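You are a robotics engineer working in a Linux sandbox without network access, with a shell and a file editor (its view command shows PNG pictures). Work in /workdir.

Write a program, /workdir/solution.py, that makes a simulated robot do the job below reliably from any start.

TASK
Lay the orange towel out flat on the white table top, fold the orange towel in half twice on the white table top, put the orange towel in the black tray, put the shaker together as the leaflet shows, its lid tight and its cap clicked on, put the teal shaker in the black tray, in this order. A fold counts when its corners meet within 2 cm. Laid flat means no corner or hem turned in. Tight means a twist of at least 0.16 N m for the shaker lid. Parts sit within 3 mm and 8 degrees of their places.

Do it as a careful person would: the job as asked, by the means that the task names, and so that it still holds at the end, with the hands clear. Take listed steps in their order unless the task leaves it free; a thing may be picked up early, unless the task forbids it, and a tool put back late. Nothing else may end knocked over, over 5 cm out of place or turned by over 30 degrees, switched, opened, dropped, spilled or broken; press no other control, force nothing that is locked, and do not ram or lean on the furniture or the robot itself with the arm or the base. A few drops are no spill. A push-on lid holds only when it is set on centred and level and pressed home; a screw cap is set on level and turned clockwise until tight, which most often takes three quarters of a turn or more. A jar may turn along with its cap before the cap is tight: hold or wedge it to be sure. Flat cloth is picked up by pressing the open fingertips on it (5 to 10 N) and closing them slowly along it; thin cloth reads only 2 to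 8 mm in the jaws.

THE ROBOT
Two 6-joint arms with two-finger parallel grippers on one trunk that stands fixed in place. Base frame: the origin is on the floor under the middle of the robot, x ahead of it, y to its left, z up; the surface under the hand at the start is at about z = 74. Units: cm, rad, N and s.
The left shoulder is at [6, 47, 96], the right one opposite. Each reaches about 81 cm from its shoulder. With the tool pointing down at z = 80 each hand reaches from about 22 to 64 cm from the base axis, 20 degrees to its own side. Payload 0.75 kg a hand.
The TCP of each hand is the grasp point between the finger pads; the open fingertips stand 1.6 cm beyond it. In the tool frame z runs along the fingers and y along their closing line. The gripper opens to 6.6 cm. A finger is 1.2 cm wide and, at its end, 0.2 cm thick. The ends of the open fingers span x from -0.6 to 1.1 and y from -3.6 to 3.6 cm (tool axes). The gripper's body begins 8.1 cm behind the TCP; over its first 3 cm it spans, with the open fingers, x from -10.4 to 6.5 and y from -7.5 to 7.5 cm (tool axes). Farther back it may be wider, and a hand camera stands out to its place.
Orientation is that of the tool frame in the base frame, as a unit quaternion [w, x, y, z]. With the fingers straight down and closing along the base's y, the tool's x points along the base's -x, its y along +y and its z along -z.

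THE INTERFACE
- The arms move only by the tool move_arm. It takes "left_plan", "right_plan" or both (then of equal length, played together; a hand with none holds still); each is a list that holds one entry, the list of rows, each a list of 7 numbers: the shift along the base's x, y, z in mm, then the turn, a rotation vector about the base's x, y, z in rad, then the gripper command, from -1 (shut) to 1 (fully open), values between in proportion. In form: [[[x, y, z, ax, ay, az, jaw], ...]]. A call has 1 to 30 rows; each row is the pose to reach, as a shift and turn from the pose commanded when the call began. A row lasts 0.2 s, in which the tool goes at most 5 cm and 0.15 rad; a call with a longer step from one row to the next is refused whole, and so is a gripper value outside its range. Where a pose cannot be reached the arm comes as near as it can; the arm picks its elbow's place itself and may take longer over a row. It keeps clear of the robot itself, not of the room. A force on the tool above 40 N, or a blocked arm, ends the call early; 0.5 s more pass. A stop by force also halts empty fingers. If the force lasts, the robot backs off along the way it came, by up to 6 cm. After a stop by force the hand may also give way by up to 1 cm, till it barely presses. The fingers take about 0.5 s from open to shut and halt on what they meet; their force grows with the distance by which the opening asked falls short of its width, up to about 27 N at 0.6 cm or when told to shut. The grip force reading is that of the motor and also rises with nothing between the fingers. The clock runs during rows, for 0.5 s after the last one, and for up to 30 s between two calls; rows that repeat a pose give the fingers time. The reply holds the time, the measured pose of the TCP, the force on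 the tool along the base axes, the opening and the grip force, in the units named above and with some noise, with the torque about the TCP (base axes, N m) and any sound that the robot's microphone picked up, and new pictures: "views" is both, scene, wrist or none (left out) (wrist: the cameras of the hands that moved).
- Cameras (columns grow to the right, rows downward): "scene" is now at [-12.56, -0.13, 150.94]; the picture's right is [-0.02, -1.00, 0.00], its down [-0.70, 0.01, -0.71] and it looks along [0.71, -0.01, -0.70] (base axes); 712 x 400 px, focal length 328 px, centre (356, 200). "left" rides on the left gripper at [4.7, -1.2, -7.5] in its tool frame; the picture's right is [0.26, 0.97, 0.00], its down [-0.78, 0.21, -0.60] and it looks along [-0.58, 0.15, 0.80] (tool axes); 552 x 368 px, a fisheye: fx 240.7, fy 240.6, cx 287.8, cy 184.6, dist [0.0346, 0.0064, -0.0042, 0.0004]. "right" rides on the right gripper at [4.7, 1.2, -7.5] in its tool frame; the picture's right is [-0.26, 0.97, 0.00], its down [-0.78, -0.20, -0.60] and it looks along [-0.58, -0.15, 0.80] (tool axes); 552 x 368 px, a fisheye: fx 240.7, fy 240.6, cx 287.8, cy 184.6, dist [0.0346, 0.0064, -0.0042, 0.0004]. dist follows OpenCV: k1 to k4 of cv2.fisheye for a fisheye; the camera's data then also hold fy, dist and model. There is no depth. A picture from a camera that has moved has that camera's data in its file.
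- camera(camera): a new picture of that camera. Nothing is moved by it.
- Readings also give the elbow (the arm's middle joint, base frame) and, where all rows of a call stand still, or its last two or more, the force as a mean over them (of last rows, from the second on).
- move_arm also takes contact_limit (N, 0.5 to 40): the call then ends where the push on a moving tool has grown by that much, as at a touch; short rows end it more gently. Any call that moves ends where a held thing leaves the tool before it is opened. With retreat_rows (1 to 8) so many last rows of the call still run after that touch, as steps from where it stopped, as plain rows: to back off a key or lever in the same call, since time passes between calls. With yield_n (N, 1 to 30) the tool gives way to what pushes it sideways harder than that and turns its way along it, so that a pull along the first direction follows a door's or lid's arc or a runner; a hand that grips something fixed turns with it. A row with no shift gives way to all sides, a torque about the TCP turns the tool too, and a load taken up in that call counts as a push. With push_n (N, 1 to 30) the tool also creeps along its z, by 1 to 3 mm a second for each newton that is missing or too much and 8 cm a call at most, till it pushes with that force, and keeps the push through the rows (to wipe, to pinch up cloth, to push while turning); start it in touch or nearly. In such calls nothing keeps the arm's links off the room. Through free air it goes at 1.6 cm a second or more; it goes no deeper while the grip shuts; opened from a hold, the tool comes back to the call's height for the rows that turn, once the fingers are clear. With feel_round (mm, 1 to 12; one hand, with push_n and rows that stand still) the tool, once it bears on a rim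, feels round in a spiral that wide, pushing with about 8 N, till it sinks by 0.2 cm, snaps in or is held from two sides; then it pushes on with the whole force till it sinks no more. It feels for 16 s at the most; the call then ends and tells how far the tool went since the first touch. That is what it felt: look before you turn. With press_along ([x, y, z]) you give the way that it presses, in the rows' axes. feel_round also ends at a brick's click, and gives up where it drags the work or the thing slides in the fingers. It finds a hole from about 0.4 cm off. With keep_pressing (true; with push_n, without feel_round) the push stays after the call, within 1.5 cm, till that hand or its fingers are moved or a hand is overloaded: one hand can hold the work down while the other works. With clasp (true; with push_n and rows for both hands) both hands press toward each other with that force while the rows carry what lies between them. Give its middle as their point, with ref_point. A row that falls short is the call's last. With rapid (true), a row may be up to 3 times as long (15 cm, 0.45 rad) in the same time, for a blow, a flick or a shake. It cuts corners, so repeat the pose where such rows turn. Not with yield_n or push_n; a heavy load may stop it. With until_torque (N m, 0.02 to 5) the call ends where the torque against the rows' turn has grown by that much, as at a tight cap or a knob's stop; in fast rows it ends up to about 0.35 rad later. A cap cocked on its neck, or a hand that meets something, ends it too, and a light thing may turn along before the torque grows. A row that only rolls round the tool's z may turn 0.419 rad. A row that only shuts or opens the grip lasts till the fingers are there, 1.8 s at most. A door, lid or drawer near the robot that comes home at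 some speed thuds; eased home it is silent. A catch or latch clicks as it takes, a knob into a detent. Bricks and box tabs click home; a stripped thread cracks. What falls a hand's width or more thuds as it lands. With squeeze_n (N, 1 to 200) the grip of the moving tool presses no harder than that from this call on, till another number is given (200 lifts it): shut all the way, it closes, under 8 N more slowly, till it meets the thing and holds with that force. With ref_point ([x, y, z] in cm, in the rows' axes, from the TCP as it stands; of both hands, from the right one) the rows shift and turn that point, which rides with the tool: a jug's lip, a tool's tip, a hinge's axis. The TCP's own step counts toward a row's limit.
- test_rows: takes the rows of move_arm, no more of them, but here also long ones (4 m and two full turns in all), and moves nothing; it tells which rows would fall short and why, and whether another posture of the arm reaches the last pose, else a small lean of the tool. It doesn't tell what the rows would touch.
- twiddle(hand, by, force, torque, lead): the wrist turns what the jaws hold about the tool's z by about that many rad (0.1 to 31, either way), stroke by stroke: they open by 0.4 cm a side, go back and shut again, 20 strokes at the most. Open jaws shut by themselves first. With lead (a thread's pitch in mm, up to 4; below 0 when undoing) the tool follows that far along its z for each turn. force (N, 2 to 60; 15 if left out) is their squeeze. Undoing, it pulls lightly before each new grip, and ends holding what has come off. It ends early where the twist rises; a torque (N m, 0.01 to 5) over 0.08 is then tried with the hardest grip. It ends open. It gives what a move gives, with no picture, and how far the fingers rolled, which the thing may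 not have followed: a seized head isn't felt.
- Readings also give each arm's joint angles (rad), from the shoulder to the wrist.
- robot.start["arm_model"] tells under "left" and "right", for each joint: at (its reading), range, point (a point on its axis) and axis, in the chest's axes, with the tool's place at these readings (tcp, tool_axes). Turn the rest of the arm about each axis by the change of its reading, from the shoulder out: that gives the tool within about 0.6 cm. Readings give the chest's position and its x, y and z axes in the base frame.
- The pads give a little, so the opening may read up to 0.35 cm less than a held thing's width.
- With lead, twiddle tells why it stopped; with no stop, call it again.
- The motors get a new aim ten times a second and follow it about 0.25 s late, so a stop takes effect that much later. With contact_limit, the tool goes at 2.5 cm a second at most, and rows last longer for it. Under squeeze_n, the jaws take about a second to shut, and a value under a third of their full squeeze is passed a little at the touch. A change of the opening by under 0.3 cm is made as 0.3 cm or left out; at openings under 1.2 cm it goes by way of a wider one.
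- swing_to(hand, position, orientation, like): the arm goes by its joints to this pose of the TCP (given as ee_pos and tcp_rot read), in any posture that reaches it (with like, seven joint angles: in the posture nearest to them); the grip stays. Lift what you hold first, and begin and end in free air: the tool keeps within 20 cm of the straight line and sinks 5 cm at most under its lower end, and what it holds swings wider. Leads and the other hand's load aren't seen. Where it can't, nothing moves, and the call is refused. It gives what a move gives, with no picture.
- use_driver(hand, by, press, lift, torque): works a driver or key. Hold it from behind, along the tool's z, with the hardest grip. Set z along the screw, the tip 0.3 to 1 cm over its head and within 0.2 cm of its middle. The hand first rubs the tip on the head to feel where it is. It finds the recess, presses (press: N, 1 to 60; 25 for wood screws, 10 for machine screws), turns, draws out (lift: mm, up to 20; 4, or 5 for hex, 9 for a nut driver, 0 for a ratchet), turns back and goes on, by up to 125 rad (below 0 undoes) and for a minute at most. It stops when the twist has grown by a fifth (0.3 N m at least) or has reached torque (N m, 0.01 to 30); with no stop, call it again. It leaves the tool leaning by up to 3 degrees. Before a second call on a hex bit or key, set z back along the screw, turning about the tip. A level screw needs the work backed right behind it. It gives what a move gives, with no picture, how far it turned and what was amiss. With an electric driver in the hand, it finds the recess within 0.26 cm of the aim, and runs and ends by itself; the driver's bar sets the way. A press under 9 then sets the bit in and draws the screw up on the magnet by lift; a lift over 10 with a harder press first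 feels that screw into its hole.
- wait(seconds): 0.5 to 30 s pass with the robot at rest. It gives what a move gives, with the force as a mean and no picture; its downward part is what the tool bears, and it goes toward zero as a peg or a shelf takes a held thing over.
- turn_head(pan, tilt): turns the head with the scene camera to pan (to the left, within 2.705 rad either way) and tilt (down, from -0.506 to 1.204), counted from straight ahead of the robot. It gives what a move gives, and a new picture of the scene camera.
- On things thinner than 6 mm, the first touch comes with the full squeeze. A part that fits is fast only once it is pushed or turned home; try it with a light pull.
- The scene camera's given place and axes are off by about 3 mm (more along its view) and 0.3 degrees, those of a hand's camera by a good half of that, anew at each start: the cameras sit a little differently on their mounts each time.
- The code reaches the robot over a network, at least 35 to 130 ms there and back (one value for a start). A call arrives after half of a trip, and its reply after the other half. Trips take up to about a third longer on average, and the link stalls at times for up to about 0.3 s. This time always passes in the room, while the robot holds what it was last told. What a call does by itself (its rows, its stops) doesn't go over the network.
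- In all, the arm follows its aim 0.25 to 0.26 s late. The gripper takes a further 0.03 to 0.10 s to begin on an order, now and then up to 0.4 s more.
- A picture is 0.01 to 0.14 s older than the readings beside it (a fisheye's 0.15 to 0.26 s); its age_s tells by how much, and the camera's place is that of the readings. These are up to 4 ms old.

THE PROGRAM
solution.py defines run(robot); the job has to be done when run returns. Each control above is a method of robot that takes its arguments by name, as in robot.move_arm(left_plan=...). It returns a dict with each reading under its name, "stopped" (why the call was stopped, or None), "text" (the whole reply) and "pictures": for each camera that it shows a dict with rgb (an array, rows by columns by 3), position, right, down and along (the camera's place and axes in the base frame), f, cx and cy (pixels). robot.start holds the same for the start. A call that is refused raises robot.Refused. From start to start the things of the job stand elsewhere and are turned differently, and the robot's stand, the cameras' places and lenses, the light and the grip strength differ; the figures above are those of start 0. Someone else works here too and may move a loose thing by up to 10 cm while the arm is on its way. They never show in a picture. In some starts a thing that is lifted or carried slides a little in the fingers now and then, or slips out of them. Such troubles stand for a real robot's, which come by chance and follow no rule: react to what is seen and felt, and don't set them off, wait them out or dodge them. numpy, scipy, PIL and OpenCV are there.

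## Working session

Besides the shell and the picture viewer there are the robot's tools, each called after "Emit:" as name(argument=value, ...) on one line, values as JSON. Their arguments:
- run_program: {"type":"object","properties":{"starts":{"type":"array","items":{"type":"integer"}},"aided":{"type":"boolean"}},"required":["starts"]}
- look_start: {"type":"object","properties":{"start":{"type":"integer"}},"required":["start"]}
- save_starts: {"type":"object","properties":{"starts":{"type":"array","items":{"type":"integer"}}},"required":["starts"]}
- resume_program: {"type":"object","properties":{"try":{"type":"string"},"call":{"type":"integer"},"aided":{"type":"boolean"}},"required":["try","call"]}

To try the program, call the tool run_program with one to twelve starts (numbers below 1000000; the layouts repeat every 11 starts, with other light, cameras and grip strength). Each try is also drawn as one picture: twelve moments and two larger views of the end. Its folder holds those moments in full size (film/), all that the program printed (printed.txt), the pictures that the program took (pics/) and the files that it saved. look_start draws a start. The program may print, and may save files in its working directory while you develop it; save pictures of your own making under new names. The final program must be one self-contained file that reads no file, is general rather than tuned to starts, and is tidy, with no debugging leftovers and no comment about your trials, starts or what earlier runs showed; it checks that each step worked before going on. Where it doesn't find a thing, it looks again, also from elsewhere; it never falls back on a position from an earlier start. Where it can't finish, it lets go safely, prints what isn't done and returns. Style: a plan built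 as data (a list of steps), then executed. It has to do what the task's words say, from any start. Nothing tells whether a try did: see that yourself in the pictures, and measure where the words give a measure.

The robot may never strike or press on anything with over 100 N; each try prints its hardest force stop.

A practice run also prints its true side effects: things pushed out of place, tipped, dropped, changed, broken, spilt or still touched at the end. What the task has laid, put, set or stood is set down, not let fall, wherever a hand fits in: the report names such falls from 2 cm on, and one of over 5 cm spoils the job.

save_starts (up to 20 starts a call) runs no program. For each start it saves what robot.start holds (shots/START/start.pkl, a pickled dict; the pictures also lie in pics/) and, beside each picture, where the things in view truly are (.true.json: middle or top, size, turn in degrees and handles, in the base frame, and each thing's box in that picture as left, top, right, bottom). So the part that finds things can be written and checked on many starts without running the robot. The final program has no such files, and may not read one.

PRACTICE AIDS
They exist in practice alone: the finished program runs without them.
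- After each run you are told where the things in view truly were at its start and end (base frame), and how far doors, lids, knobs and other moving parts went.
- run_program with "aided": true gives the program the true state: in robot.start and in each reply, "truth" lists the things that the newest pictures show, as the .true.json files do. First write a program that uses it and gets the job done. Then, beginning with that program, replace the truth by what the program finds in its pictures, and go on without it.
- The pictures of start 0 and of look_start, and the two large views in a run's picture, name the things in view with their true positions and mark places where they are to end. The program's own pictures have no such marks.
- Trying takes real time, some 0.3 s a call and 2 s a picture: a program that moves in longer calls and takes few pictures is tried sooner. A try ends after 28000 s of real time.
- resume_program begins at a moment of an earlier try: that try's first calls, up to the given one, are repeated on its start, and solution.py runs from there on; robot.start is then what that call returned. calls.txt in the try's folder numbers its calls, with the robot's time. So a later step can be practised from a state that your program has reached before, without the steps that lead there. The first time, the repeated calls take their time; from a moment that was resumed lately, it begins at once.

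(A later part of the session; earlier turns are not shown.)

```bash
cd /workdir && cat src/a_core.py src/b_rig.py
```

```text
"""Spread, fold and stow a towel, then build a shaker and stow it, with two arms.

Units are cm, N and degrees (joints: rad) in the robot's base frame. The job is the
list PLAN at the end of this file; run() executes it step by step.
"""
import itertools

import cv2
import numpy as np
from scipy import ndimage
from scipy.optimize import least_squares
from scipy.spatial.transform import Rotation

UP = np.array([0.0, 0.0, 1.0])
FINGERS_DOWN = np.diag([-1.0, 1.0, -1.0])
TIP = 1.6                 # the fingertips stand this far beyond the TCP
PAD = 0.25                # the middle of the pads lies this far along the tool's x
TIPS = np.array([PAD, 0.0, TIP])
FULL_OPENING = 6.6


class Trouble(Exception):
    """A step cannot be finished."""


# ---------------------------------------------------------------- geometry

def unit(v):
    v = np.asarray(v, float)
    return v / np.maximum(np.linalg.norm(v, axis=-1, keepdims=True), 1e-12)


def norm(v):
    return float(np.linalg.norm(v))


def expm(rotvec):
    return cv2.Rodrigues(np.asarray(rotvec, float))[0]


def logm(R):
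    return Rotation.from_matrix(R).as_rotvec()


def turn(axis, degrees):
    return expm(unit(axis) * np.radians(degrees))


def heading(degrees):
    return np.array([np.cos(np.radians(degrees)), np.sin(np.radians(degrees)), 0.0])


def bearing(v):
    return float(np.degrees(np.arctan2(v[1], v[0])))


def wrap(degrees, period=360.0):
    return (degrees + period / 2) % period - period / 2


def at(point, z):
    return np.array([point[0], point[1], z], float)


def tool(yaw=0.0, lean=0.0, toward=None):
    """Fingers down, hand camera looking along `yaw`, fingertips leant toward a bearing."""
    side = heading((yaw if toward is None else toward) - 90)
    return turn(side, lean) @ turn(UP, yaw) @ FINGERS_DOWN


# ---------------------------------------------------------------- cameras

class View:
    """A picture together with the pose and the lens of its camera."""

    def __init__(self, picture, position=None, axes=None, hand=None):
        self.picture, self.hand, self.labels = picture, hand, None
        self.rgb = np.ascontiguousarray(picture["rgb"], np.uint8)
        self.p = np.array(picture["position"], float) if position is None else position
        self.R = camera_axes(picture) if axes is None else axes
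        self.focal = np.array([picture["f"], picture.get("fy", picture["f"])], float)
        self.centre = np.array([picture["cx"], picture["cy"]], float) - 0.5
        self.fisheye = picture.get("model") == "fisheye"
        self.dist = np.array(picture["dist"], float) if self.fisheye else None

    def _bend(self, angle):
        return angle * np.polyval(np.r_[self.dist[::-1], 1.0], angle ** 2)

    def project(self, points):
        q = (np.asarray(points, float) - self.p) @ self.R
        if not self.fisheye:
            return q[..., :2] / np.maximum(q[..., 2:], 1e-6) * self.focal + self.centre
        r = np.maximum(np.hypot(q[..., 0], q[..., 1]), 1e-9)
        scale = self._bend(np.minimum(np.arctan2(r, q[..., 2]), 1.7)) / r
        return q[..., :2] * scale[..., None] * self.focal + self.centre

    def own_rays(self, pixels):
        xy = (np.asarray(pixels, float) - self.centre) / self.focal
        if not self.fisheye:
            return unit(np.concatenate([xy, np.ones_like(xy[..., :1])], -1))
        r = np.maximum(np.linalg.norm(xy, axis=-1, keepdims=True), 1e-9)
        angles = np.linspace(0, 1.6, 400)
        angle = np.interp(r, self._bend(angles), angles)
        return np.concatenate([xy / r * np.sin(angle), np.cos(angle)], -1)

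    def rays(self, pixels):
        return self.own_rays(pixels) @ self.R.T

    def on_level(self, pixels, z):
        """Where the rays through these pixels meet the level plane at height z."""
        d = self.rays(pixels)
        return self.p + d * ((z - self.p[2]) / np.minimum(d[..., 2:], -1e-3))

    def sample(self, image, pixels):
        grid = np.asarray(pixels, np.float32).reshape(-1, pixels.shape[-2], 2)
        out = cv2.remap(image, grid, None, cv2.INTER_LINEAR, borderMode=cv2.BORDER_CONSTANT)
        return out.reshape(pixels.shape[:-1] + image.shape[2:])


def camera_axes(picture):
    axes = np.array([picture["right"], picture["down"], picture["along"]], float).T
    return Rotation.from_matrix(axes).as_matrix()


# ---------------------------------------------------------------- arms

class Kinematics:
    """The arm as its motors read it."""

    def __init__(self, model, chest):
        self.used = [i for i, a in enumerate(model["axis"]) if norm(a) > 0.5]
        self.zero = np.array(model["at"])[self.used]
        self.points = np.array(model["point"])[self.used] + chest
        self.axes = unit(np.array(model["axis"])[self.used])
        self.tcp = np.array(model["tcp"]) + chest
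        self.R = Rotation.from_matrix(np.array(model["tool_axes"]).T).as_matrix()
        self.low, self.high = (np.array(model["range"])[self.used] + [0.02, -0.02]).T
        self.low[2] = 0.48        # the elbow stays short of stretched
        self.shoulder = self.points[1]

    def forward(self, q):
        R, t, axes, points = np.eye(3), np.zeros(3), [], []
        for axis, point, angle in zip(self.axes, self.points, q - self.zero):
            axes.append(R @ axis)
            points.append(R @ point + t)
            Q = expm(axis * angle)
            t, R = t + R @ (point - Q @ point), R @ Q
        p, axes = R @ self.tcp + t, np.array(axes)
        return p, R @ self.R, np.vstack([np.cross(axes, p - np.array(points)).T, axes.T])

    def inverse(self, p, R, q, offsets):
        """Joint angles near q that give this pose, or None."""
        for _ in range(50):
            p1, R1, J = self.forward(q + offsets)
            miss = np.r_[p - p1, 20 * logm(R @ R1.T)]
            if norm(miss) < 0.005:
                return q
            J[3:] *= 20
            step = J.T @ np.linalg.solve(J @ J.T + 0.5 * np.eye(6), miss)
            q = np.clip(q + step * min(1, 0.3 / max(abs(step).max(), 1e-9)), self.low, self.high)
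        return q if norm(miss) < 0.1 else None

    def levers(self, q):
        """How far the hand's weight hangs out from each joint, in m."""
        _, R, J = self.forward(q)
        return (J[:3] + np.cross(J[3:].T, -12 * R[:, 2] - 2 * R[:, 0]).T)[2] / 100


class Arm:
    """One arm: its readings, its calibration and the friction in its joints."""

    BAND = np.array([4.0, 12.0, 8.5, 2.0, 2.4, 4.5]) * 1e-3    # dead band of each joint
    SAG = np.array([0.0, 42.0, 35.0, 0.0, 0.0, 0.0]) * 1e-3    # droop per metre of lever

    def __init__(self, side, start):
        self.side = side
        self.sign = 1.0 if side == "left" else -1.0
        self.kin = Kinematics(start["arm_model"][side], np.array(start["chest position"]))
        self.offsets, self.shift = np.zeros(6), np.zeros(3)
        self.read(start)
        self.aim = self.q + self.sag(self.q)
        self.jaw = 1.0
        picture = start["pictures"][side]
        p, R = self.pose()
        self.camera_p, self.camera_R = R.T @ (picture["position"] - p), R.T @ camera_axes(picture)

    def read(self, reply):
        self.q = np.array(reply[self.side + "_joint angles"])[self.kin.used]
        self.opening = reply[self.side + "_opening"]

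    def sag(self, q):
        return self.SAG * self.kin.levers(q)

    def pose(self, q=None):
        p, R, _ = self.kin.forward((self.q if q is None else q) + self.offsets)
        return p + self.shift, R

    @property
    def p(self):
        return self.pose()[0]

    @property
    def R(self):
        return self.pose()[1]

    def solve(self, p, R, q=None):
        if q is None:
            away = p - self.kin.shoulder
            q = np.array([-self.sign * np.arctan2(away[1], away[0]), 0.3, 1.3, 0.0, 1.3, 0.0])
            R0 = self.kin.forward(q)[1]
            q[5] = self.kin.forward(q)[2][3:, 5] @ logm(R @ R0.T)
        return self.kin.inverse(p - self.shift, R, q, self.offsets)

    def outward(self, p):
        return bearing(p[:2] - self.kin.shoulder[:2])

    def reaches(self, p, R, spare=1.0):
        p = np.asarray(p, float)
        return self.solve(p + spare * unit(p - self.kin.shoulder), R) is not None

    def touching(self, point, yaw=None):
        """The most upright pose that has the fingertips at this point."""
        outward = self.outward(point)
        for lean in range(0, 91, 3):
            R = tool(outward if yaw is None else yaw, lean, outward)
            if self.reaches(point - R @ TIPS, R):
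                return point - R @ TIPS, R
        raise Trouble(f"the {self.side} hand cannot reach {np.round(point)}")

    @property
    def tips(self):
        return self.p + self.R @ TIPS

    def view(self, picture, q=None):
        p, R = self.pose(q)
        opening = self.opening if q is None else FULL_OPENING
        return View(picture, p + R @ self.camera_p, R @ self.camera_R, (p, R, opening))

    def route(self, poses):
        """From here through these poses, with wide turns led the way round that the wrist allows."""
        route = [self.pose()]
        for p, R in poses:
            p, (p0, R0) = np.asarray(p, float), route[-1]
            if norm(logm(R @ R0.T)) > 1.4:
                q0, q1 = self.solve(p0, R0), self.solve(p, R)
                if q0 is not None and q1 is not None and abs(q1[5] - q0[5]) > 2.4:
                    route.append(((p0 + p) / 2, self.pose((q0 + q1) / 2)[1]))
            route.append((p, R))
        return route

    def aims(self, path):
        """Joint commands that make the tool follow the path in spite of droop and friction."""
        q, rest = self.q, self.q
        slack = np.clip((self.aim - q - self.sag(q)) / self.BAND, -1, 1)
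        aims = []
        for p, R, _ in path:
            q = self.solve(p, R, q)
            if q is None:
                raise Trouble(f"the {self.side} hand cannot reach {np.round(p)}")
            moves = abs(q - rest) > 0.0008
            slack, rest = np.where(moves, np.sign(q - rest), slack), np.where(moves, q, rest)
            aims.append(rest + self.sag(rest) + self.BAND * slack)
        return aims

    def rows(self, aims, jaws):
        p0, R0, _ = self.kin.forward(self.aim)
        poses = [self.kin.forward(aim) for aim in aims]
        return [[float(v) for v in np.r_[10 * (p - p0), logm(R @ R0.T), jaw]]
                for (p, R, _), jaw in zip(poses, jaws)]

    def loosen(self):
        """In free air the command lies within the dead band of the reading."""
        rest = self.q + self.sag(self.q)
        self.aim = rest + np.clip(self.aim - rest, -self.BAND, self.BAND)


def jaw_for(opening):
    return float(np.clip(2 * opening / FULL_OPENING - 1, -1, 1))


def rows_needed(poses, speed):
    length = sum(norm(b[0] - a[0]) for a, b in zip(poses, poses[1:]))
    angle = sum(norm(logm(b[1] @ a[1].T)) for a, b in zip(poses, poses[1:]))
    return int(np.ceil(1.25 * max(length / (0.2 * speed), angle / 0.1, 0.7)))


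def glide(poses, count):
    """`count` poses along the polyline through these, easing in and out."""
    spans = [max(norm(b[0] - a[0]), 25 * norm(logm(b[1] @ a[1].T)), 1e-6)
             for a, b in zip(poses, poses[1:])]
    marks = np.r_[0, np.cumsum(spans)] / sum(spans)
    t = (np.arange(count) + 0.5) / count
    pace = np.minimum(1, np.minimum(t, 1 - t) / 0.18 + 0.05)
    out = []
    for s in np.cumsum(pace) / pace.sum():
        k = min(np.searchsorted(marks, s) - 1, len(spans) - 1)
        u = (s - marks[k]) / (marks[k + 1] - marks[k])
        (p0, R0), (p1, R1) = poses[k], poses[k + 1]
        out.append((p0 + u * (p1 - p0), expm(u * logm(R1 @ R0.T)) @ R0))
    return out


class Rig:
    """The robot, moved in calibrated coordinates."""

    def __init__(self, robot):
        self.robot = robot
        self.left, self.right = Arm("left", robot.start), Arm("right", robot.start)
        self.arms = (self.left, self.right)
        self.scene_shift, self.scene_turn = np.zeros(3), np.eye(3)
        self.reply = robot.start

    def other(self, arm):
        return self.right if arm is self.left else self.left

    def call(self, name, **arguments):
        try:
            self.reply = getattr(self.robot, name)(**arguments)
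        except self.robot.Refused as refusal:
            raise Trouble(f"{name} was refused: {refusal}")
        for arm in self.arms:
            arm.read(self.reply)
        return self.reply

    def send(self, commands, free=True, **options):
        """Play joint commands, {arm: (aims, jaws)}; tell whether all rows ran."""
        count = max(len(aims) for aims, _ in commands.values())
        for first in range(0, count, 30):
            steps = range(first, min(first + 30, count))
            parts = {arm: ([aims[min(k, len(aims) - 1)] for k in steps],
                           [jaws[min(k, len(jaws) - 1)] for k in steps])
                     for arm, (aims, jaws) in commands.items()}
            plans = {arm.side + "_plan": [arm.rows(*part)] for arm, part in parts.items()}
            stopped = self.call("move_arm", **plans, **options)["stopped"]
            for arm, (aims, jaws) in parts.items():
                arm.aim = arm.q + arm.sag(arm.q) if stopped else aims[-1]
                arm.jaw = jaws[-1]
            if stopped:
                return False
        for arm in commands:
            if free:
                arm.loosen()
        return True

    def follow(self, routes, speed=12.0, opening=None, hold=1, free=True, **options):
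        """Move the hands together, each through its list of (position, axes)."""
        routes = {arm: arm.route(poses) for arm, poses in routes.items()}
        count = max(rows_needed(poses, speed) for poses in routes.values())
        for _ in range(4):
            commands = {}
            for arm, poses in routes.items():
                jaw = arm.jaw if opening is None else jaw_for(opening)
                path = [(p, R, jaw) for p, R in glide(poses, count)]
                path += path[-1:] * hold
                commands[arm] = (arm.aims(path), [jaw] * len(path))
            if all(self.steps_fit(arm, aims) for arm, (aims, _) in commands.items()):
                break
            count = int(count * 1.4) + 1
        return self.send(commands, free, **options)

    @staticmethod
    def steps_fit(arm, aims):
        poses = [arm.kin.forward(aim) for aim in [arm.aim] + aims]
        return all(norm(b[0] - a[0]) < 4.8 and norm(logm(b[1] @ a[1].T)) < 0.145
                   for a, b in zip(poses, poses[1:]))

    def move(self, arm, p=None, R=None, **options):
        pose = (arm.p if p is None else p, arm.R if R is None else R)
        return self.follow({arm: [pose]}, **options)

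    def settle(self, arm, p, R, within=0.08, **options):
        """Move there and correct until the readings agree."""
        for _ in range(4):
            if not self.move(arm, p, R, **options):
                return False
            if norm(arm.p - p) < within and norm(logm(arm.R @ R.T)) < 0.012:
                break
        return True

    def grip(self, arms, opening, rows=1, **options):
        """Change only the opening, over so many rows."""
        commands = {}
        for arm in arms:
            jaws = np.linspace(arm.jaw, jaw_for(opening), rows + 1)[1:]
            commands[arm] = ([arm.aim] * (rows + 2), list(jaws))
        return self.send(commands, free=False, **options)

    def picture(self, camera):
        return self.robot.camera(camera=camera)["pictures"][camera]

    def look(self, arm):
        return arm.view(self.picture(arm.side))

    def scene(self, picture=None):
        picture = picture or self.picture("scene")
        return View(picture, picture["position"] + self.scene_shift,
                    self.scene_turn @ camera_axes(picture))


# ---------------------------------------------------------------- calibration

TABLE = 74.0              # the calibrated frame is tied to the table top by touch


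def features(view):
    grey = cv2.cvtColor(view.rgb, cv2.COLOR_RGB2GRAY)
    dark = (grey < 0.3 * np.percentile(grey, 90)).astype(np.uint8)
    robot_body = cv2.morphologyEx(dark, cv2.MORPH_OPEN, np.ones((21 if view.fisheye else 13,) * 2))
    sift = cv2.SIFT_create(contrastThreshold=0.015)
    points, codes = sift.detectAndCompute(grey, 1 - cv2.dilate(robot_body, np.ones((9, 9))))
    if len(points) < 2:
        return np.zeros((0, 3)), np.zeros((0, 128))
    pixels = np.array([point.pt for point in points]) - 0.25
    return view.own_rays(pixels), np.sqrt(codes / codes.sum(1, keepdims=True))


def match_views(views):
    """Pairs of rays, in camera axes, that two pictures have to the same spot."""
    found = [features(view) for view in views]
    pairs = []
    for i, j in itertools.combinations(range(len(views)), 2):
        (rays_i, codes_i), (rays_j, codes_j) = found[i], found[j]
        if min(len(rays_i), len(rays_j)) < 2:
            continue
        a, b = rays_i @ views[i].R.T, rays_j @ views[j].R.T
        spots = views[i].p + a * (TABLE + 3 - views[i].p[2]) / np.minimum(a[:, 2:], -0.05)
        near = unit(spots - views[j].p) @ b.T > np.cos(np.radians(22))
        likeness = np.where(near, codes_i @ codes_j.T, 0)
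        best = likeness.argmax(1)
        second, first = np.sqrt(np.maximum(2 - 2 * np.sort(likeness, 1)[:, -2:], 0)).T
        mutual = likeness.argmax(0)[best] == np.arange(len(a))
        for k in np.nonzero(mutual & (first < 0.75 * second) & (first < 0.49))[0]:
            pairs.append((i, j, rays_i[k], rays_j[best[k]]))
    return [np.array(column) for column in zip(*pairs)]


def fingertips(arm, pictures):
    """The sharp corners of the open fingers: (place in the tool frame, pixel)."""
    light = np.max([p["rgb"].mean(2) / np.percentile(p["rgb"], 90) for p in pictures], 0).astype(np.float32)
    view = View(pictures[0], arm.camera_p, arm.camera_R)
    steps = np.arange(-13, 13, 0.2)
    for side in (-1, 1):
        corner = np.array([0.83, side * 3.35, TIP])
        guess = view.project(corner)
        way = unit(guess - view.project(corner + [-0.6, side * 0.15, -0.8]))
        grid = guess + np.stack(np.meshgrid(steps, steps), -1)
        patch = view.sample(light, grid)
        dark = grid[patch < np.percentile(patch, [3, 80]).mean()]
        yield corner, dark[dark @ way > (dark @ way).max() - 0.5].mean(0)


class Calibration:
    """Joint offsets and camera mounts, from what the cameras see in common and from touches."""

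    HAND = np.r_[np.radians([1.5, 1, 1, 3, 3, 3]), [0.3] * 3, np.radians([0.2] * 3), [0.12] * 3]
    SPREAD = np.r_[HAND, HAND, np.radians([0.3] * 3), [0.3] * 3]

    def __init__(self, rig, shots, scene_picture):
        self.rig, self.shots, self.scene_picture = rig, shots, scene_picture
        self.mounts = [(arm.camera_p, arm.camera_R) for arm in rig.arms]
        self.touches = []
        self.tips = []
        for arm in rig.arms:
            own = [picture for owner, _, picture in shots if owner is arm]
            self.tips += [(arm, own[0], corner, pixel) for corner, pixel in fingertips(arm, own)]
        self.x = np.zeros(len(self.SPREAD))
        self.pairs = match_views(self.views())
        if not self.pairs:
            raise Trouble("the cameras see nothing in common")

    def views(self):
        return [arm.view(picture, q) for arm, q, picture in self.shots] + [self.rig.scene(self.scene_picture)]

    def adopt(self, x):
        x = x * self.SPREAD
        for arm, (p, R), own in zip(self.rig.arms, self.mounts, x[:30].reshape(2, 15)):
            arm.offsets, arm.shift = own[:6], own[6:9]
            arm.camera_R, arm.camera_p = expm(own[9:12]) @ R, p + own[12:]
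        self.rig.scene_turn, self.rig.scene_shift = expm(x[30:33]), x[33:]

    def misses(self, x):
        """By how many pixels each pair of rays fails to meet."""
        self.adopt(x)
        views = self.views()
        places, axes = np.array([v.p for v in views]), np.array([v.R for v in views])
        i, j, a, b = self.pairs
        a, b = np.einsum("nij,nj->ni", axes[i], a), np.einsum("nij,nj->ni", axes[j], b)
        base = unit(places[j] - places[i])
        na, nb = np.cross(base, a), np.cross(base, b)
        return 240 * (na * b).sum(1) / np.sqrt((na ** 2).sum(1) + (nb ** 2).sum(1) + 1e-9)

    def fit(self, scales):
        def residuals(x):
            seen = self.misses(x) * weights
            felt = [(lowest_tip(*arm.pose(q), 0.0) - TABLE) / 0.03 for arm, q in self.touches]
            tips = [View(picture, arm.camera_p, arm.camera_R).project(corner) - pixel
                    for arm, picture, corner, pixel in self.tips]
            return np.r_[seen, felt, np.ravel(tips) / 0.6, x]

        for scale in scales:
            weights = 1 / (1 + (self.misses(self.x) / scale) ** 2) / max(scale, 1.5)
            self.x = least_squares(residuals, self.x, max_nfev=3).x
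        good = abs(self.misses(self.x)) < 1.2
        owners = np.array([arm.side for arm, _, _ in self.shots] + ["scene"])
        return {side: int((good & ((owners[self.pairs[0]] == side) | (owners[self.pairs[1]] == side))).sum())
                for side in ("left", "right", "scene")}


def lowest_tip(p, R, opening):
    """The height of the lowest corner of the fingertips."""
    return p[2] + TIP * R[2, 2] + min(0.83 * R[2, 0], -0.3 * R[2, 0]) - (opening / 2 + 0.2) * abs(R[2, 1])
```

```bash
cd /workdir && cat src/c_see.py src/d_bench.py
```

```text
# ---------------------------------------------------------------- seeing

WHITE, GREY, WIRE, BLACK, YELLOW, ORANGE, TEAL, HIDDEN = range(8)


def disc(radius):
    return cv2.getStructuringElement(cv2.MORPH_ELLIPSE, (2 * int(round(radius)) + 1,) * 2)


def colours(view):
    """A label for each pixel, judged against the white of the table."""
    rgb = cv2.GaussianBlur(view.rgb.astype(np.float32), (0, 0), 0.6)
    light = rgb.mean(2)
    plain = np.ptp(rgb, axis=2) <= 0.3 * rgb.max(2)
    bright = plain & (light >= 0.75 * np.percentile(light[plain], 98))
    r, g, b = np.moveaxis(rgb / np.median(rgb[bright], axis=0), 2, 0)
    top, low = np.maximum(np.maximum(r, g), b), np.minimum(np.minimum(r, g), b)
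    labels = np.where((low > 0.62) & (top - low < 0.2 * top), WHITE, GREY).astype(np.uint8)
    thin = cv2.morphologyEx(low, cv2.MORPH_BLACKHAT, disc(7)) > 0.13
    wire = cv2.morphologyEx((thin & (top - low < 0.12)).astype(np.uint8), cv2.MORPH_CLOSE, disc(3))
    labels[wire > 0] = WIRE
    dark = (top < 0.5) & (top - low < 0.11)
    labels[cv2.morphologyEx(dark.astype(np.uint8), cv2.MORPH_OPEN, disc(3)) > 0] = BLACK
    warm = (r - b > 0.33 * r) & (r - b > 0.1) & (r > 0.9 * g)
    labels[warm] = np.where(g - b > 0.64 * (r - b), YELLOW, ORANGE)[warm]
    labels[(g - r > 0.32 * g) & (g - r > 0.045) & (abs(b - g) < 0.2 * g)] = TEAL
    if view.fisheye:
        rows, columns = np.indices(labels.shape)
        labels[np.hypot(columns - view.centre[0], rows - view.centre[1]) > 1.08 * view.focal[0]] = HIDDEN
    return labels


def paint(image, outlines, value=1):
    """Fill the solid that runs through these projected cross-sections."""
    fixed = np.round(np.clip(outlines, -3000, 3000) * 16).astype(np.int32)
    for a, b in zip(fixed, fixed[1:]):
        cv2.fillConvexPoly(image, cv2.convexHull(np.vstack([a, b])), value, cv2.LINE_8, 4)
    return image


def finger_sections(opening):
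    """Cross-sections that enclose each finger, in the tool frame."""
    shape = ((1.75, 0.7, 0.5), (0.0, 1.1, 1.3), (-2.0, 1.6, 2.6), (-4.0, 2.2, 5.0), (-6.0, 2.6, 6.0))
    return [np.array([[(PAD + x, side * (opening / 2 + y), z) for x in (-half, 0, half) for y in (-0.2, depth)]
                      for z, half, depth in shape]) for side in (-1, 1)]


def labelled(view):
    """The colour labels of a view, with the hand's own fingers marked as hiding things."""
    if view.labels is None:
        view.labels = colours(view)
        if view.hand is not None:
            p, R, opening = view.hand
            for sections in finger_sections(opening):
                paint(view.labels, view.project(p + sections @ R.T), HIDDEN)
    return view.labels


class Part:
    """A part of the shaker: a solid of revolution, given by (radius, height) from its foot."""

    CIRCLE = np.array([heading(a) for a in range(0, 360, 9)])

    def __init__(self, name, colour, profile, width, tips, hole=0.0):
        self.name, self.colour, self.hole = name, colour, hole
        self.width, self.tips = width, tips       # where it is gripped: how wide, and how far up
        self.profile = np.array(profile, float)
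        self.radius, self.height = self.profile.max(0)
        self.extent = self.radius + (2.4 if hole else 0.0)      # the ring has an eye on its side

    def outlines(self, view, foot, axes, profile):
        circles = profile[:, :1, None] * self.CIRCLE + profile[:, 1:, None] * UP
        return view.project(foot + circles @ axes.T)

    def mask(self, view, foot, axes, corner, size, zoom, grow=0.0):
        def in_crop(profile):
            return (self.outlines(view, foot, axes, profile) - corner + 0.5) * zoom - 0.5

        middle = np.array([0.0, self.height / 2])
        profile = self.profile + grow * np.sign(self.profile - middle) * [1, 0.7]
        image = paint(np.zeros((size[1] * zoom, size[0] * zoom), np.uint8), in_crop(profile))
        if self.hole and not grow:
            ends = in_crop(np.array([(self.hole, 0.0), (self.hole, self.height)]))
            image[paint(0 * image, ends[[0, 0]]) & paint(0 * image, ends[[1, 1]]) > 0] = 0
        return image

    def evidence(self, view):
        """+1 where the part's colour is seen, -1 where it surely is not, 0 where it may be hidden."""
        vote = np.zeros(8, np.float32)
        vote[[WHITE, ORANGE] if self.colour == TEAL else [WHITE, GREY, WIRE, ORANGE]] = -1
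        vote[self.colour] = 1
        return vote[labelled(view)]

    def crop(self, view, foot, axes, margin):
        outline = self.outlines(view, foot, axes, self.profile).reshape(-1, 2)
        pad = 2 + margin * view.focal[0] / norm(foot + self.height * axes[:, 2] - view.p)
        corner = np.clip(outline.min(0) - pad, 0, view.rgb.shape[1::-1]).astype(int)
        size = np.clip(outline.max(0) + pad, 0, view.rgb.shape[1::-1]).astype(int) - corner
        if size.min() < 3:
            return None
        return corner, size, self.evidence(view)[corner[1]:corner[1] + size[1], corner[0]:corner[0] + size[0]]

    def fit(self, view, foot, axes=np.eye(3), free=np.eye(6)[:2], reach=1.0, fine=0.02):
        """Shift and tilt the part along the `free` twists until its outline covers its colour."""
        crop = self.crop(view, foot, axes, reach + 0.3)
        if crop is None:
            return foot, axes
        corner, size, evidence = crop
        zoom = int(np.clip(260 // size.max(), 2, 6))
        evidence = cv2.resize(evidence, None, fx=zoom, fy=zoom)

        def pose(x):
            twist = x @ free
            return foot + twist[:3], expm(twist[3:]) @ axes

        def cover(x):
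            return cv2.sumElems(evidence * self.mask(view, *pose(x), corner, size, zoom))[0]

        x, step = np.zeros(len(free)), reach / 2
        best = cover(x)
        ways = [s * w for w in np.eye(len(free)) for s in (1, -1)]
        while step > fine:
            trials = [x + step * way for way in ways if abs(x + step * way).max() <= reach]
            covers = [cover(trial) for trial in trials]
            if max(covers) > best:
                x, best = trials[int(np.argmax(covers))], max(covers)
            else:
                step /= 2
        return pose(x)

    def match(self, view, foot, axes=np.eye(3)):
        """How well the part explains the picture there (1 at best), and how much of it is in sight."""
        crop = self.crop(view, foot, axes, 1.2)
        if crop is None:
            return 0.0, 0.0
        corner, size, evidence = crop
        evidence = cv2.resize(evidence, None, fx=2, fy=2, interpolation=cv2.INTER_NEAREST)
        inside = self.mask(view, foot, axes, corner, size, 2) > 0
        around = (self.mask(view, foot, axes, corner, size, 2, grow=0.9) > 0) & ~inside
        hits, misses = (evidence[inside] > 0).sum(), (evidence[inside] < 0).sum()
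        whole = cv2.contourArea(cv2.convexHull(
            self.outlines(view, foot, axes, self.profile).reshape(-1, 2).astype(np.float32)))
        shown = cv2.contourArea(cv2.convexHull(np.argwhere(inside))) / 4 / whole if inside.any() else 0.0
        return (hits / max(hits + misses + (evidence[around] > 0).sum(), 1),
                min(shown, 1.0) * (hits + misses) / max(inside.sum(), 1))

    def likely(self, views, grid, allowed):
        """A few places on the table where the views show a patch of the part's colour and size."""
        radius, level = self.profile[np.argmax(self.profile[:, 0] + 0.1 * self.profile[:, 1])]
        level = min(level, self.height - 0.4)
        span = np.arange(-int((radius + 2) / grid.step), int((radius + 2) / grid.step) + 1) * grid.step
        r = np.hypot(span[:, None], span)
        inside = (r < radius + 0.05) & (r > self.hole - 0.15)
        around = (r < self.hole - 0.9) | (r > radius + 0.9) & (r < radius + 2)
        kernel = inside / inside.sum() - 0.8 * around / around.sum()
        score = sum(cv2.filter2D(grid.seen(view, np.maximum(self.evidence(view), 0), TABLE + level), -1, kernel)
                    for view in views) * allowed
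        peaks = np.argwhere((score == ndimage.maximum_filter(score, int(3 / grid.step))) & (score > 0.12))
        return [grid.points[i, j] for i, j in sorted(peaks, key=lambda k: -score[tuple(k)])[:4]]

    def find(self, views, grid, allowed=True):
        """Where the part stands on the table, or None."""
        found = []
        for foot in self.likely(views, grid, allowed):
            def clearness(view):
                match, sight = self.match(view, foot)
                return match * sight ** 2 / norm(view.p - foot)

            best = max(views, key=clearness)
            foot = self.fit(best, foot, reach=2.0 if self.height > 5 else 1.0)[0]
            matches, sights = np.array([self.match(view, foot) for view in views]).T
            weights = sights ** 2 / np.array([norm(view.p - foot) for view in views])
            if sights.max() > 0.55:
                found.append((matches @ weights / weights.sum(), foot))
        score, foot = max(found, key=lambda f: f[0], default=(0.0, None))
        self.score = score
        return foot if score > 0.44 else None


class Grid:
    """Cells on the table top, rows along x and columns along y."""

    def __init__(self, xs, ys, step):
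        self.step = step
        self.points = np.stack(np.meshgrid(np.arange(*xs, step), np.arange(*ys, step), TABLE, indexing="ij"),
                               -1)[:, :, 0]

    @classmethod
    def around(cls, point, reach, step=0.2):
        return cls((point[0] - reach, point[0] + reach), (point[1] - reach, point[1] + reach), step)

    def seen(self, view, image, z=TABLE):
        return view.sample(image.astype(np.float32), view.project(self.points + (z - TABLE) * UP))

    def place(self, cells):
        """The table points of (column, row) pairs, as OpenCV lists them."""
        cells = np.asarray(cells, float)
        return self.points[0, 0] + self.step * np.stack([cells[..., 1], cells[..., 0], 0 * cells[..., 0]], -1)

    def value(self, image, points):
        cells = np.round((np.asarray(points)[..., :2] - self.points[0, 0, :2]) / self.step).astype(int)
        cells = np.clip(cells, 0, np.array(image.shape) - 1)
        return image[cells[..., 0], cells[..., 1]]


def largest(mask):
    count, parts, stats, _ = cv2.connectedComponentsWithStats(mask.astype(np.uint8), connectivity=4)
    return parts == 1 + np.argmax(stats[1:, cv2.CC_STAT_AREA]) if count > 1 else mask > 1


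BOTTLE = Part("bottle", TEAL, [(2.6, 0), (2.85, 0.4), (2.85, 6), (2.85, 12.6), (2.52, 12.7), (2.52, 15)],
              width=5.04, tips=13.1)
BALL = Part("ball", WIRE, [(0.8, 0), (1.6, 0.8), (1.9, 1.8), (1.6, 2.8), (0.8, 3.6)], width=3.7, tips=0.8)
RING = Part("ring", YELLOW, [(2.95, 0), (2.95, 0.8)], width=5.9, tips=0.12, hole=2.68)
STRAINER = Part("strainer", YELLOW, [(2.1, 0), (2.1, 0.8), (2.55, 0.8), (2.55, 1.0), (0.55, 1.0), (0.55, 2.2)],
                width=1.1, tips=1.1)
LID = Part("lid", BLACK, [(2.96, 0), (2.92, 2.0), (2.5, 2.8), (1.8, 3.35), (1.05, 3.65), (1.05, 4.7)],
           width=2.1, tips=3.75)
CAP = Part("cap", YELLOW, [(1.42, 0), (1.42, 1.6)], width=2.85, tips=0.45)
PARTS = (BOTTLE, BALL, RING, STRAINER, LID, CAP)


# ---------------------------------------------------------------- the bench

# (position, camera bearing, lean, bearing of the lean) from which the hands look the table over
OUTLOOKS = {
    "left": [((33, 30, 102), 0, 0, 0), ((42, 45, 98), -60, 10, -60), ((30, 38, 104), -20, 22, 0),
             ((50, 45, 100), -85, 12, -130), ((48, 24, 99), 20, 18, -40), ((30, 20, 98), 15, 15, 100),
             ((38, 14, 99), 55, 12, -45), ((42, 12, 100), -20, 30, -45)],
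    "right": [((33, -28, 102), 20, 8, 20), ((45, -35, 98), 60, 20, 80), ((30, -35, 100), -40, 10, -10),
              ((48, -22, 97), 30, 20, 30), ((52, -15, 98), 85, 20, 40), ((40, -5, 98), 45, 30, 55),
              ((30, -8, 96), 20, 15, 100), ((38, -10, 95), 70, 10, 20)]}
TOWEL = (45.0, 30.0)
HIGH = 97.0               # at this height a hand passes over everything on the table
BODY = np.array([(x, y, z) for x in (-10.4, -6, -2, 2, 6.5) for y in (-7.5, -3.7, 0, 3.7, 7.5)
                 for z in (-8.1, -12.0, -17.0)])


def hand_points(p, R, opening):
    fingers = [(PAD + x * half, side * (opening / 2 + y * depth), z)
               for z, half, depth in ((TIP, 0.6, 0.3), (0.0, 0.8, 0.9), (-2.0, 1.2, 1.9), (-5.0, 2.0, 3.6))
               for side in (-1, 1) for x in (-1, 1) for y in (0, 1)]
    return p + np.vstack([fingers, BODY]) @ R.T


class Bench:
    """What is known about the things on the table, and moves that keep clear of them."""

    def __init__(self, rig):
        self.rig = rig
        self.grid = Grid((15, 70), (-70, 50), 0.25)
        self.places = {}          # part: its foot, while it stands free on the table
        self.inset = None         # for each cell, how far it lies inside the white top
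        self.tray = None          # middle, bearing of the long axis, length, width

    # -- looking

    def park(self, *arms):
        routes = {}
        for arm in arms or self.rig.arms:
            home = np.array([25.0, 55.0 * arm.sign, 104.0])
            if norm(arm.p - home) > 2:
                self.rise(arm)
                routes[arm] = [(home, tool())]
        if routes:
            self.rig.follow(routes, speed=20)

    def tour(self, arm, outlooks):
        shots = []
        for p, *orientation in outlooks:
            self.rig.move(arm, p, tool(*orientation), speed=18, hold=2)
            shots.append((arm, arm.q, self.rig.picture(arm.side)))
        self.park(arm)
        return shots

    def look_around(self):
        self.park()
        shots = self.tour(self.rig.left, [OUTLOOKS["left"][k] for k in (0, 4, 7, 5)])
        return [arm.view(picture, q) for arm, q, picture in shots] + [self.rig.scene()]

    def map_table(self, scene):
        labels = labelled(scene)
        white = largest(cv2.morphologyEx((self.grid.seen(scene, labels == WHITE) > 0.5).astype(np.uint8),
                                         cv2.MORPH_OPEN, disc(6)))
        top = cv2.fillConvexPoly(np.zeros(white.shape, np.uint8), cv2.convexHull(cv2.findNonZero(
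            white.astype(np.uint8))), 1)
        top = cv2.erode(top, disc(3))         # the camera also sees the top's edges
        self.inset = ndimage.distance_transform_edt(top) * self.grid.step
        self.find_tray(scene)

    def find_tray(self, scene):
        grid = Grid((self.grid.points[..., 0][self.inset > 0].min(), 90), (-75, 50), 0.25)
        light = scene.rgb.max(2)
        dark = (light < 0.5 * np.median(light[labelled(scene) == WHITE])) & (np.ptp(scene.rgb, axis=2) < 40)
        dark = grid.seen(scene, dark, TABLE + 2.0) > 0.5
        cells = largest(cv2.morphologyEx(dark.astype(np.uint8), cv2.MORPH_OPEN, disc(8)))
        if cells.sum() * grid.step ** 2 < 400:
            raise Trouble("the tray is not to be seen")
        a, b, c, _ = grid.place(cv2.boxPoints(cv2.minAreaRect(cv2.findNonZero(cells.astype(np.uint8)))))
        length, width = sorted([b - a, c - b], key=norm, reverse=True)
        self.tray = ((a + c) / 2, wrap(bearing(length), 180), norm(length), norm(width))

    def find_parts(self, views, parts):
        """Note where these parts stand; tell whether all were found."""
        allowed = (self.inset > 0.5) & (self.off_tray(self.grid.points) > -1)
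        for part in parts:
            self.places.pop(part, None)
            foot = part.find(views, self.grid, allowed)
            if foot is not None:
                self.places[part] = foot
        return all(part in self.places for part in parts)

    # -- free room

    def off_tray(self, points):
        middle, along, length, width = self.tray
        own = abs((points - middle) @ turn(UP, along))
        return np.maximum(own[..., 0] - length / 2, own[..., 1] - width / 2)

    def zone(self):
        """The near right corner of the stretch of table on which the towel is laid out."""
        points = self.grid.points
        near = points[..., 0][self.inset > 0].min() + 4.0
        tray = points[(self.off_tray(points) < 0) & (points[..., 0] < near + TOWEL[1] + 2)]
        return np.array([near, max(tray[:, 1].max() + 3.0, -0.5 * TOWEL[0] - 3), TABLE])

    def off_zone(self, points):
        low = self.zone()
        return np.maximum(low - points, points - low - [TOWEL[1], TOWEL[0], 0.0])[..., :2].max(-1)

    def room(self, points, but=None):
        """How far each point is from the nearest part."""
        room = np.full(points.shape[:-1], 99.0)
        for part, foot in self.places.items():
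            if part is not but:
                beside = np.linalg.norm((points - foot)[..., :2], axis=-1) - part.extent
                room = np.minimum(room, np.maximum(beside, points[..., 2] - foot[2] - part.height))
        return room

    def hand_room(self, p, R, opening, but=None):
        return self.room(hand_points(p, R, opening), but).min()

    # -- moving

    def rise(self, arm, height=HIGH, **options):
        """Straight up, leaning or drawing in as far as the arm's reach asks."""
        if arm.p[2] > height - 1:
            return True
        inward = -heading(arm.outward(arm.p))
        for back in range(0, 30, 2):
            p = at(arm.p, height) + back * inward
            if arm.solve(p, arm.R, arm.q) is not None:
                break
        first = at(arm.p, min(arm.p[2] + 4, height))
        route = [(first, arm.R)] if arm.solve(first, arm.R, arm.q) is not None else []
        return self.rig.follow({arm: route + [(p, arm.R)]}, **options)

    def go(self, arm, p, R, opening=None):
        """Take the empty hand to a pose, over the top if the direct way is not clear."""
        poses = glide([arm.pose(), (p, R)], 20)
        if (min(self.hand_room(*pose, FULL_OPENING) for pose in poses) > 1.5
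                and min(arm.p[2], p[2]) > TABLE + 7):
            return self.rig.move(arm, p, R, speed=16, opening=opening)
        self.rise(arm, speed=16)
        inward = -heading(arm.outward(p))
        above = next((q for q in (at(p, max(p[2], HIGH)) + back * inward for back in range(0, 30, 2))
                      if arm.reaches(q, R, 0.3)), p)
        return self.rig.follow({arm: [(above, R), (p, R)]}, speed=16, opening=opening)


def calibrate(job):
    rig, bench = job.rig, job.bench
    rig.follow({arm: [((25, 55 * arm.sign, 104), tool())] for arm in rig.arms}, speed=18, opening=FULL_OPENING)
    scene = rig.call("turn_head", pan=0.0, tilt=0.8)["pictures"]["scene"]
    shots = [shot for arm in rig.arms for shot in bench.tour(arm, OUTLOOKS[arm.side])]
    calibration = Calibration(rig, shots, scene)
    calibration.fit((12, 6, 3, 1.5, 0.8, 0.8))
    views = calibration.views()
    bench.map_table(views[-1])
    bench.find_parts(views, PARTS)
    bare = bench.grid.seen(views[-1], labelled(views[-1]) == WHITE) > 0.5
    spots = bench.grid.points[ndimage.distance_transform_edt(bare & (bench.inset > 0)) * bench.grid.step > 4.5]
    for arm, wanted in ((rig.left, (33, 2)), (rig.right, (45, -18)), (rig.right, (32, -8))):
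        for spot in sorted(spots[::7], key=lambda s: norm(s[:2] - wanted)):
            R = tool(arm.outward(spot))
            if bench.hand_room(at(spot, TABLE + 2), R, FULL_OPENING) > 2.5 and arm.reaches(spot, R):
                bench.go(arm, at(spot, TABLE + 5), R, opening=0)
                for z in TABLE + np.arange(2.8, -0.5, -0.7):
                    rig.move(arm, at(spot, z), R, speed=3, free=False)
                    if arm.p[2] > z + 0.45:
                        calibration.touches.append((arm, arm.q))
                        break
                rig.move(arm, at(spot, TABLE + 8), R, opening=FULL_OPENING)
                break
        if arm is rig.left:
            bench.park(arm)
    bench.park()
    agreeing = calibration.fit((0.8, 0.8))
    if min(agreeing.values()) < 20:
        raise Trouble("the cameras do not agree")
    views = calibration.views()
    bench.map_table(views[-1])
    bench.find_parts(views, PARTS)
```

```bash
cd /workdir && cat src/e_parts.py src/f_towel.py src/h_plan.py
```

```text
# ---------------------------------------------------------------- picking and placing parts

def grip_pose(part, foot, R):
    """Where the TCP is when the fingertips hold the part standing at `foot`."""
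    middle = foot + (part.tips + 0.4) * UP - R @ [PAD, 0.0, TIP - 0.4]
    return middle + max(0.0, foot[2] + part.tips - lowest_tip(middle, R, 0.0)) * UP


def gape(part):
    return min(part.width + (1.6 if part is STRAINER else 2.4), FULL_OPENING)


def grip_axes(bench, part, foot, yaws=None):
    """The most upright tool that reaches the part and leaves the hand room."""
    arm = bench.rig.left
    outward = arm.outward(foot)
    best = []
    for lean in range(0, 34, 3):
        for yaw in (yaws or [outward + k for k in range(-80, 81, 10)]):
            R = tool(yaw, lean, outward)
            p = grip_pose(part, foot, R)
            if (lean == 0 or abs(wrap(yaw - outward)) < 25 or yaws) and all(
                    arm.reaches(p + up * UP, R, 0.6) for up in (0, 6)):
                room = min(bench.hand_room(p + up * UP, R, FULL_OPENING, but=part) for up in (0, 4))
                best.append((min(room, 2.0) - 0.03 * lean - 0.004 * abs(wrap(yaw - outward)), room, R))
        if best and max(room for _, room, _ in best) > 1.0:
            break
    if not best:
        raise Trouble(f"the {part.name} is out of reach")
    return max(best, key=lambda b: b[0])[2]


def ring_eye(view, foot):
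    """The bearing of the ring's eye from its middle."""
    yellow = (labelled(view) == YELLOW).astype(np.float32)
    bearings = np.arange(-180, 180, 3)
    eyes = foot + 0.4 * UP + np.array([4.1 * heading(b) + 1.05 * Part.CIRCLE for b in bearings])
    cover = view.sample(yellow, view.project(eyes)).mean(1)
    return float(bearings[np.argmax(ndimage.gaussian_filter1d(cover, 1.0, mode="wrap"))])


def spot_again(bench, part, view):
    """Note where a hand's view shows the part now; None if it does not show it."""
    grid = Grid.around(bench.places[part], 13, 0.25)
    foot = part.find([view], grid, bench.grid.value(bench.inset, grid.points) > 0)
    if foot is not None:
        bench.places[part] = foot
    return foot


def holds(arm, part):
    return part.width - 0.7 < arm.opening < part.width + 0.4


def approach(bench, part, yaws_for):
    """Bring the open hand just over the part, following it if it has moved; give the grip pose."""
    rig, arm = bench.rig, bench.rig.left
    foot, view, stage, R = bench.places[part], None, 0, None
    for _ in range(8):
        if stage < 2:
            R = grip_axes(bench, part, foot, yaws_for(view, foot) if view else None)
        p = grip_pose(part, foot, R)
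        over = (part.height - part.tips + (3.5 if stage == 0 else 0.7)) * UP
        if stage == 0:
            bench.go(arm, p + over, R, opening=FULL_OPENING)
        else:
            rig.settle(arm, p + over, R, within=0.15)
        view = rig.look(arm)
        seen = spot_again(bench, part, view)
        if seen is None:
            return None
        shift, foot = norm(seen - foot), seen
        if stage and shift < 0.5:
            return grip_pose(part, foot, R), R
        stage = 0 if shift > 2.0 else stage + 1
    return None


def pick(job, part, yaws_for=lambda view, foot: None):
    """Take a part off the table with the left hand and lift it a little."""
    rig, bench, arm = job.rig, job.bench, job.rig.left
    for _ in range(5):
        if part not in bench.places and not bench.find_parts(bench.look_around(), job.loose()):
            if part not in bench.places:
                continue
        pose = approach(bench, part, yaws_for)
        if pose is None:
            del bench.places[part]
            continue
        p, R = pose
        rig.settle(arm, at(p, arm.p[2]), R, opening=gape(part))
        rig.settle(arm, p, R, speed=4, within=0.1)
        rig.grip([arm], 0.0, rows=3, squeeze_n=200)
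        held = arm.R.T @ (bench.places[part] - arm.p), arm.R.T
        if holds(arm, part) and rig.move(arm, arm.p + 1.5 * UP, speed=5) and holds(arm, part):
            del bench.places[part]
            job.held = (part, *held)
            return
        rig.grip([arm], FULL_OPENING, rows=3)
        rig.move(arm, p + (part.height - part.tips + 4) * UP, R)
    raise Trouble(f"the {part.name} could not be picked up")


def carry(job, p, R, speed=10.0):
    """Take the held part to a pose of the hand, no higher than the things in between ask."""
    rig, bench, arm = job.rig, job.bench, job.rig.left
    part, foot, axes = job.held
    rim = foot + part.extent * Part.CIRCLE[::4] @ axes.T
    for height in np.arange(max(arm.p[2], p[2]), 112, 1.0):
        ends = [(at(arm.p, height), arm.R), (at(p, height), R)]
        if all(min(bench.hand_room(*pose, part.width), bench.room(pose[0] + rim @ pose[1].T).min()) > 0.9
               for pose in glide(ends, 30)[1:-2]):
            break
    if not rig.follow({arm: ends + [(p, R)]}, speed=speed) or not holds(arm, part):
        raise Trouble(f"the {part.name} slipped from the fingers")


def put_down(job, spot, R):
    """Stand the held part on the table."""
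    rig, bench, arm = job.rig, job.bench, job.rig.left
    part, foot, _ = job.held
    p = spot - R @ foot
    carry(job, p + 1.5 * UP, R)
    rig.move(arm, p - 0.25 * UP, R, speed=2, free=False)
    rig.grip([arm], gape(part), rows=4)
    job.held = None
    bench.places[part] = spot
    rig.move(arm, p + (part.height - part.tips + 1.0) * UP, R, speed=5)
    rig.move(arm, arm.p + 2.5 * UP, R, opening=FULL_OPENING)
    if spot_again(bench, part, rig.look(arm)) is None:
        del bench.places[part]


def turned_for(job, spot):
    """The held part's tool, turned about the upright so as to reach the spot with most room."""
    bench, arm = job.bench, job.rig.left
    part, foot, _ = job.held
    swing = wrap(arm.outward(spot) - arm.outward(arm.p))
    options = []
    for extra in range(-90, 91, 15):
        R = turn(UP, swing + extra) @ arm.R
        p = spot - R @ foot
        if -R[:, 0] @ heading(arm.outward(spot)) > -0.5 and all(arm.reaches(p + up * UP, R, 0.3) for up in (0, 7)):
            options.append((min(bench.hand_room(p, R, FULL_OPENING), 2.0) - 0.004 * abs(swing + extra), R))
    if not options:
        raise Trouble(f"the {part.name} cannot be stood at {np.round(spot)}")
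    return max(options, key=lambda o: o[0])[1]


def parking(bench, part):
    """A free spot beside the towel's stretch: the bottle's far out, the others' clear of the bottle."""
    points = bench.grid.points
    reach = np.linalg.norm((points - bench.rig.left.kin.shoulder)[..., :2], axis=-1)
    room = bench.room(points, but=part) - part.extent
    beside = bench.off_zone(points) - part.extent
    fits = np.minimum(bench.inset - part.extent - 0.8, beside - 3.0)
    cost = 30 * np.maximum(-fits, 0) + 10 * np.maximum(reach - 56.0, 0) + 30 * np.maximum(1.0 - room, 0)
    if part is BOTTLE:
        cost += 3 * np.maximum(9.0 - beside, 0) + np.maximum(2.5 - room, 0) ** 2 - 0.1 * points[..., 0]
    else:
        cost += np.maximum(4.0 - room, 0) ** 2 + 0.3 * np.maximum(6.0 - beside, 0) + 0.08 * points[..., 0]
        cost += np.maximum(reach + part.extent - 50.0, 0)
        if BOTTLE in bench.places:
            cost += 10 * np.maximum(12.5 - np.linalg.norm(points - bench.places[BOTTLE], axis=-1), 0)
    return points[np.unravel_index(np.argmin(cost), cost.shape)]


def in_the_way(bench):
    return [part for part, foot in bench.places.items()
            if bench.off_zone(foot) < part.radius + (7.0 if part is BOTTLE else 2.3)]


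def make_room(job):
    """Stand the parts of the shaker clear of the stretch that the towel needs, the bottle as late as may be."""
    bench = job.bench

    def blocked(part):
        foot = bench.places[part]
        R = grip_axes(bench, part, foot)
        return bench.hand_room(grip_pose(part, foot, R), R, FULL_OPENING, but=part) < 1.0

    for _ in range(3):
        if len(bench.places) < len(PARTS):
            bench.find_parts(bench.look_around(), PARTS)
    for _ in range(len(PARTS) + 2):
        if in_the_way(bench):
            part = min(in_the_way(bench), key=lambda p: (blocked(p), p is BOTTLE, -p.extent))
            pick(job, part)
            spot = parking(bench, part)
            put_down(job, spot, turned_for(job, spot))
    if len(bench.places) < len(PARTS):
        bench.find_parts(bench.look_around(), PARTS)


# ---------------------------------------------------------------- seeing the towel

CLOTH = 0.45              # the thickness of the towel


class Corner:
    """A square corner of the towel's outline, with the two hems that leave it."""

    def __init__(self, point, hems, flaw):
        self.point, self.hems, self.flaw = point, hems, flaw
        self.inward = unit(hems[0] + hems[1])


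def line_through(points):
    middle = points.mean(0)
    way = np.linalg.eigh((points - middle).T @ (points - middle))[1][:, -1]
    return middle, way, float(np.sqrt((np.cross(points - middle, way) ** 2).sum(1).mean()))


def crossing(a, a_way, b, b_way):
    return a + a_way * np.cross(b - a, b_way)[2] / np.cross(a_way, b_way)[2]


class Outline:
    """The towel's silhouette in one view, as if it all lay at one height."""

    def __init__(self, view, grid, height=CLOTH):
        labels, z = labelled(view), TABLE + height
        self.grid = grid
        orange = (grid.seen(view, labels == ORANGE, z) > 0.5).astype(np.uint8)
        warmth = cv2.GaussianBlur(grid.seen(view, view.rgb @ [1.0, 0.0, -1.0], z), (0, 0), 1.0)
        warmer = 2 * warmth > cv2.dilate(warmth, disc(5)) + cv2.erode(warmth, disc(5))
        self.cells = ndimage.binary_fill_holes(largest(
            cv2.erode(orange, disc(1)) | cv2.dilate(orange, disc(2)) & warmer))
        self.area = self.cells.sum() * grid.step ** 2
        self.points, self.true = np.zeros((0, 3)), np.zeros(0, bool)
        if self.area > 10:
            cells = self.cells.astype(np.uint8)
            self.points = grid.place(cv2.findContours(cells, cv2.RETR_EXTERNAL, cv2.CHAIN_APPROX_NONE)[0][0][:, 0])
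            open_table = grid.seen(view, cv2.erode(np.isin(labels, (WHITE, GREY, WIRE, ORANGE, YELLOW))
                                                   .astype(np.uint8), disc(3)), z)
            self.true = grid.value(np.pad(open_table[2:-2, 2:-2], 2), self.points) > 0.9

    def corners(self, hem=4.5):
        """The square corners whose two hems run straight over open table."""
        count, span = len(self.points), int(hem / self.grid.step / 1.1)
        if count < 4 * span:
            return []
        before, after = (unit(np.roll(self.points, k, 0) - self.points) for k in (span, -span))
        sharp = (before * after).sum(1) - 9 * (np.cross(before, after)[:, 2] > 0)
        found = []
        for k in np.nonzero((sharp == ndimage.maximum_filter1d(sharp, span, mode="wrap")) & (sharp > -0.6))[0]:
            stretches = [(k + way * np.arange(span // 5, span)) % count for way in (-1, 1)]
            if min(self.true[s].mean() for s in stretches) < 0.6:
                continue
            (a, a_way, a_rough), (b, b_way, b_rough) = (line_through(self.points[s[self.true[s]]]) for s in stretches)
            if abs(a_way @ b_way) > 0.55:
                continue
            point = crossing(a, a_way, b, b_way)
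            hems = unit([a - point, b - point])
            blunt = np.linalg.norm(self.points - point, axis=1).min()
            flaw = 1.5 * abs(hems[0] @ hems[1]) + 3 * max(a_rough, b_rough) + 0.7 * blunt
            if all(norm(point - other.point) > 2 for other in found):
                found.append(Corner(point, hems, flaw))
        return found

    def rectangle(self):
        """The four-sided figure that fits the outline, near left corner first, then clockwise from above."""
        if self.area < 100:
            return None
        box = self.grid.place(cv2.boxPoints(cv2.minAreaRect(cv2.findNonZero(self.cells.astype(np.uint8)))))
        middle = box.mean(0)
        box = np.array(sorted(box, key=lambda p: -(bearing(p - middle) - 179) % 360))
        points = self.points[self.true]
        for band in (2.0, 0.8):
            lines = []
            for a, b in zip(box, np.roll(box, -1, 0)):
                along, off = (points - a) @ unit(b - a), abs(np.cross(points - a, unit(b - a))[:, 2])
                near = points[(off < band) & (along > 1) & (along < norm(b - a) - 1)]
                lines.append(line_through(near)[:2] if len(near) > 15 else (a, unit(b - a)))
            box = np.array([crossing(*lines[k - 1], *lines[k]) for k in range(4)])
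        return box

    def misfit(self, box):
        """By how much the outline strays from the figure, at its corners or along its sides."""
        points = self.points[self.true]
        sides = [abs(np.cross(points - a, unit(b - a))[:, 2]) for a, b in zip(box, np.roll(box, -1, 0))]
        corners = np.linalg.norm(self.points[:, None] - box, axis=2).min(0)
        return max(np.percentile(np.min(sides, 0), 98), 0.7 * corners.max())


# ---------------------------------------------------------------- the plan

class Job:
    def __init__(self, robot):
        self.rig = Rig(robot)
        self.bench = Bench(self.rig)
        self.held = None          # the part in the left hand, its foot and its axes in the tool frame
        self.fitted = []

    def loose(self):
        return [part for part in PARTS if part not in self.fitted]
```

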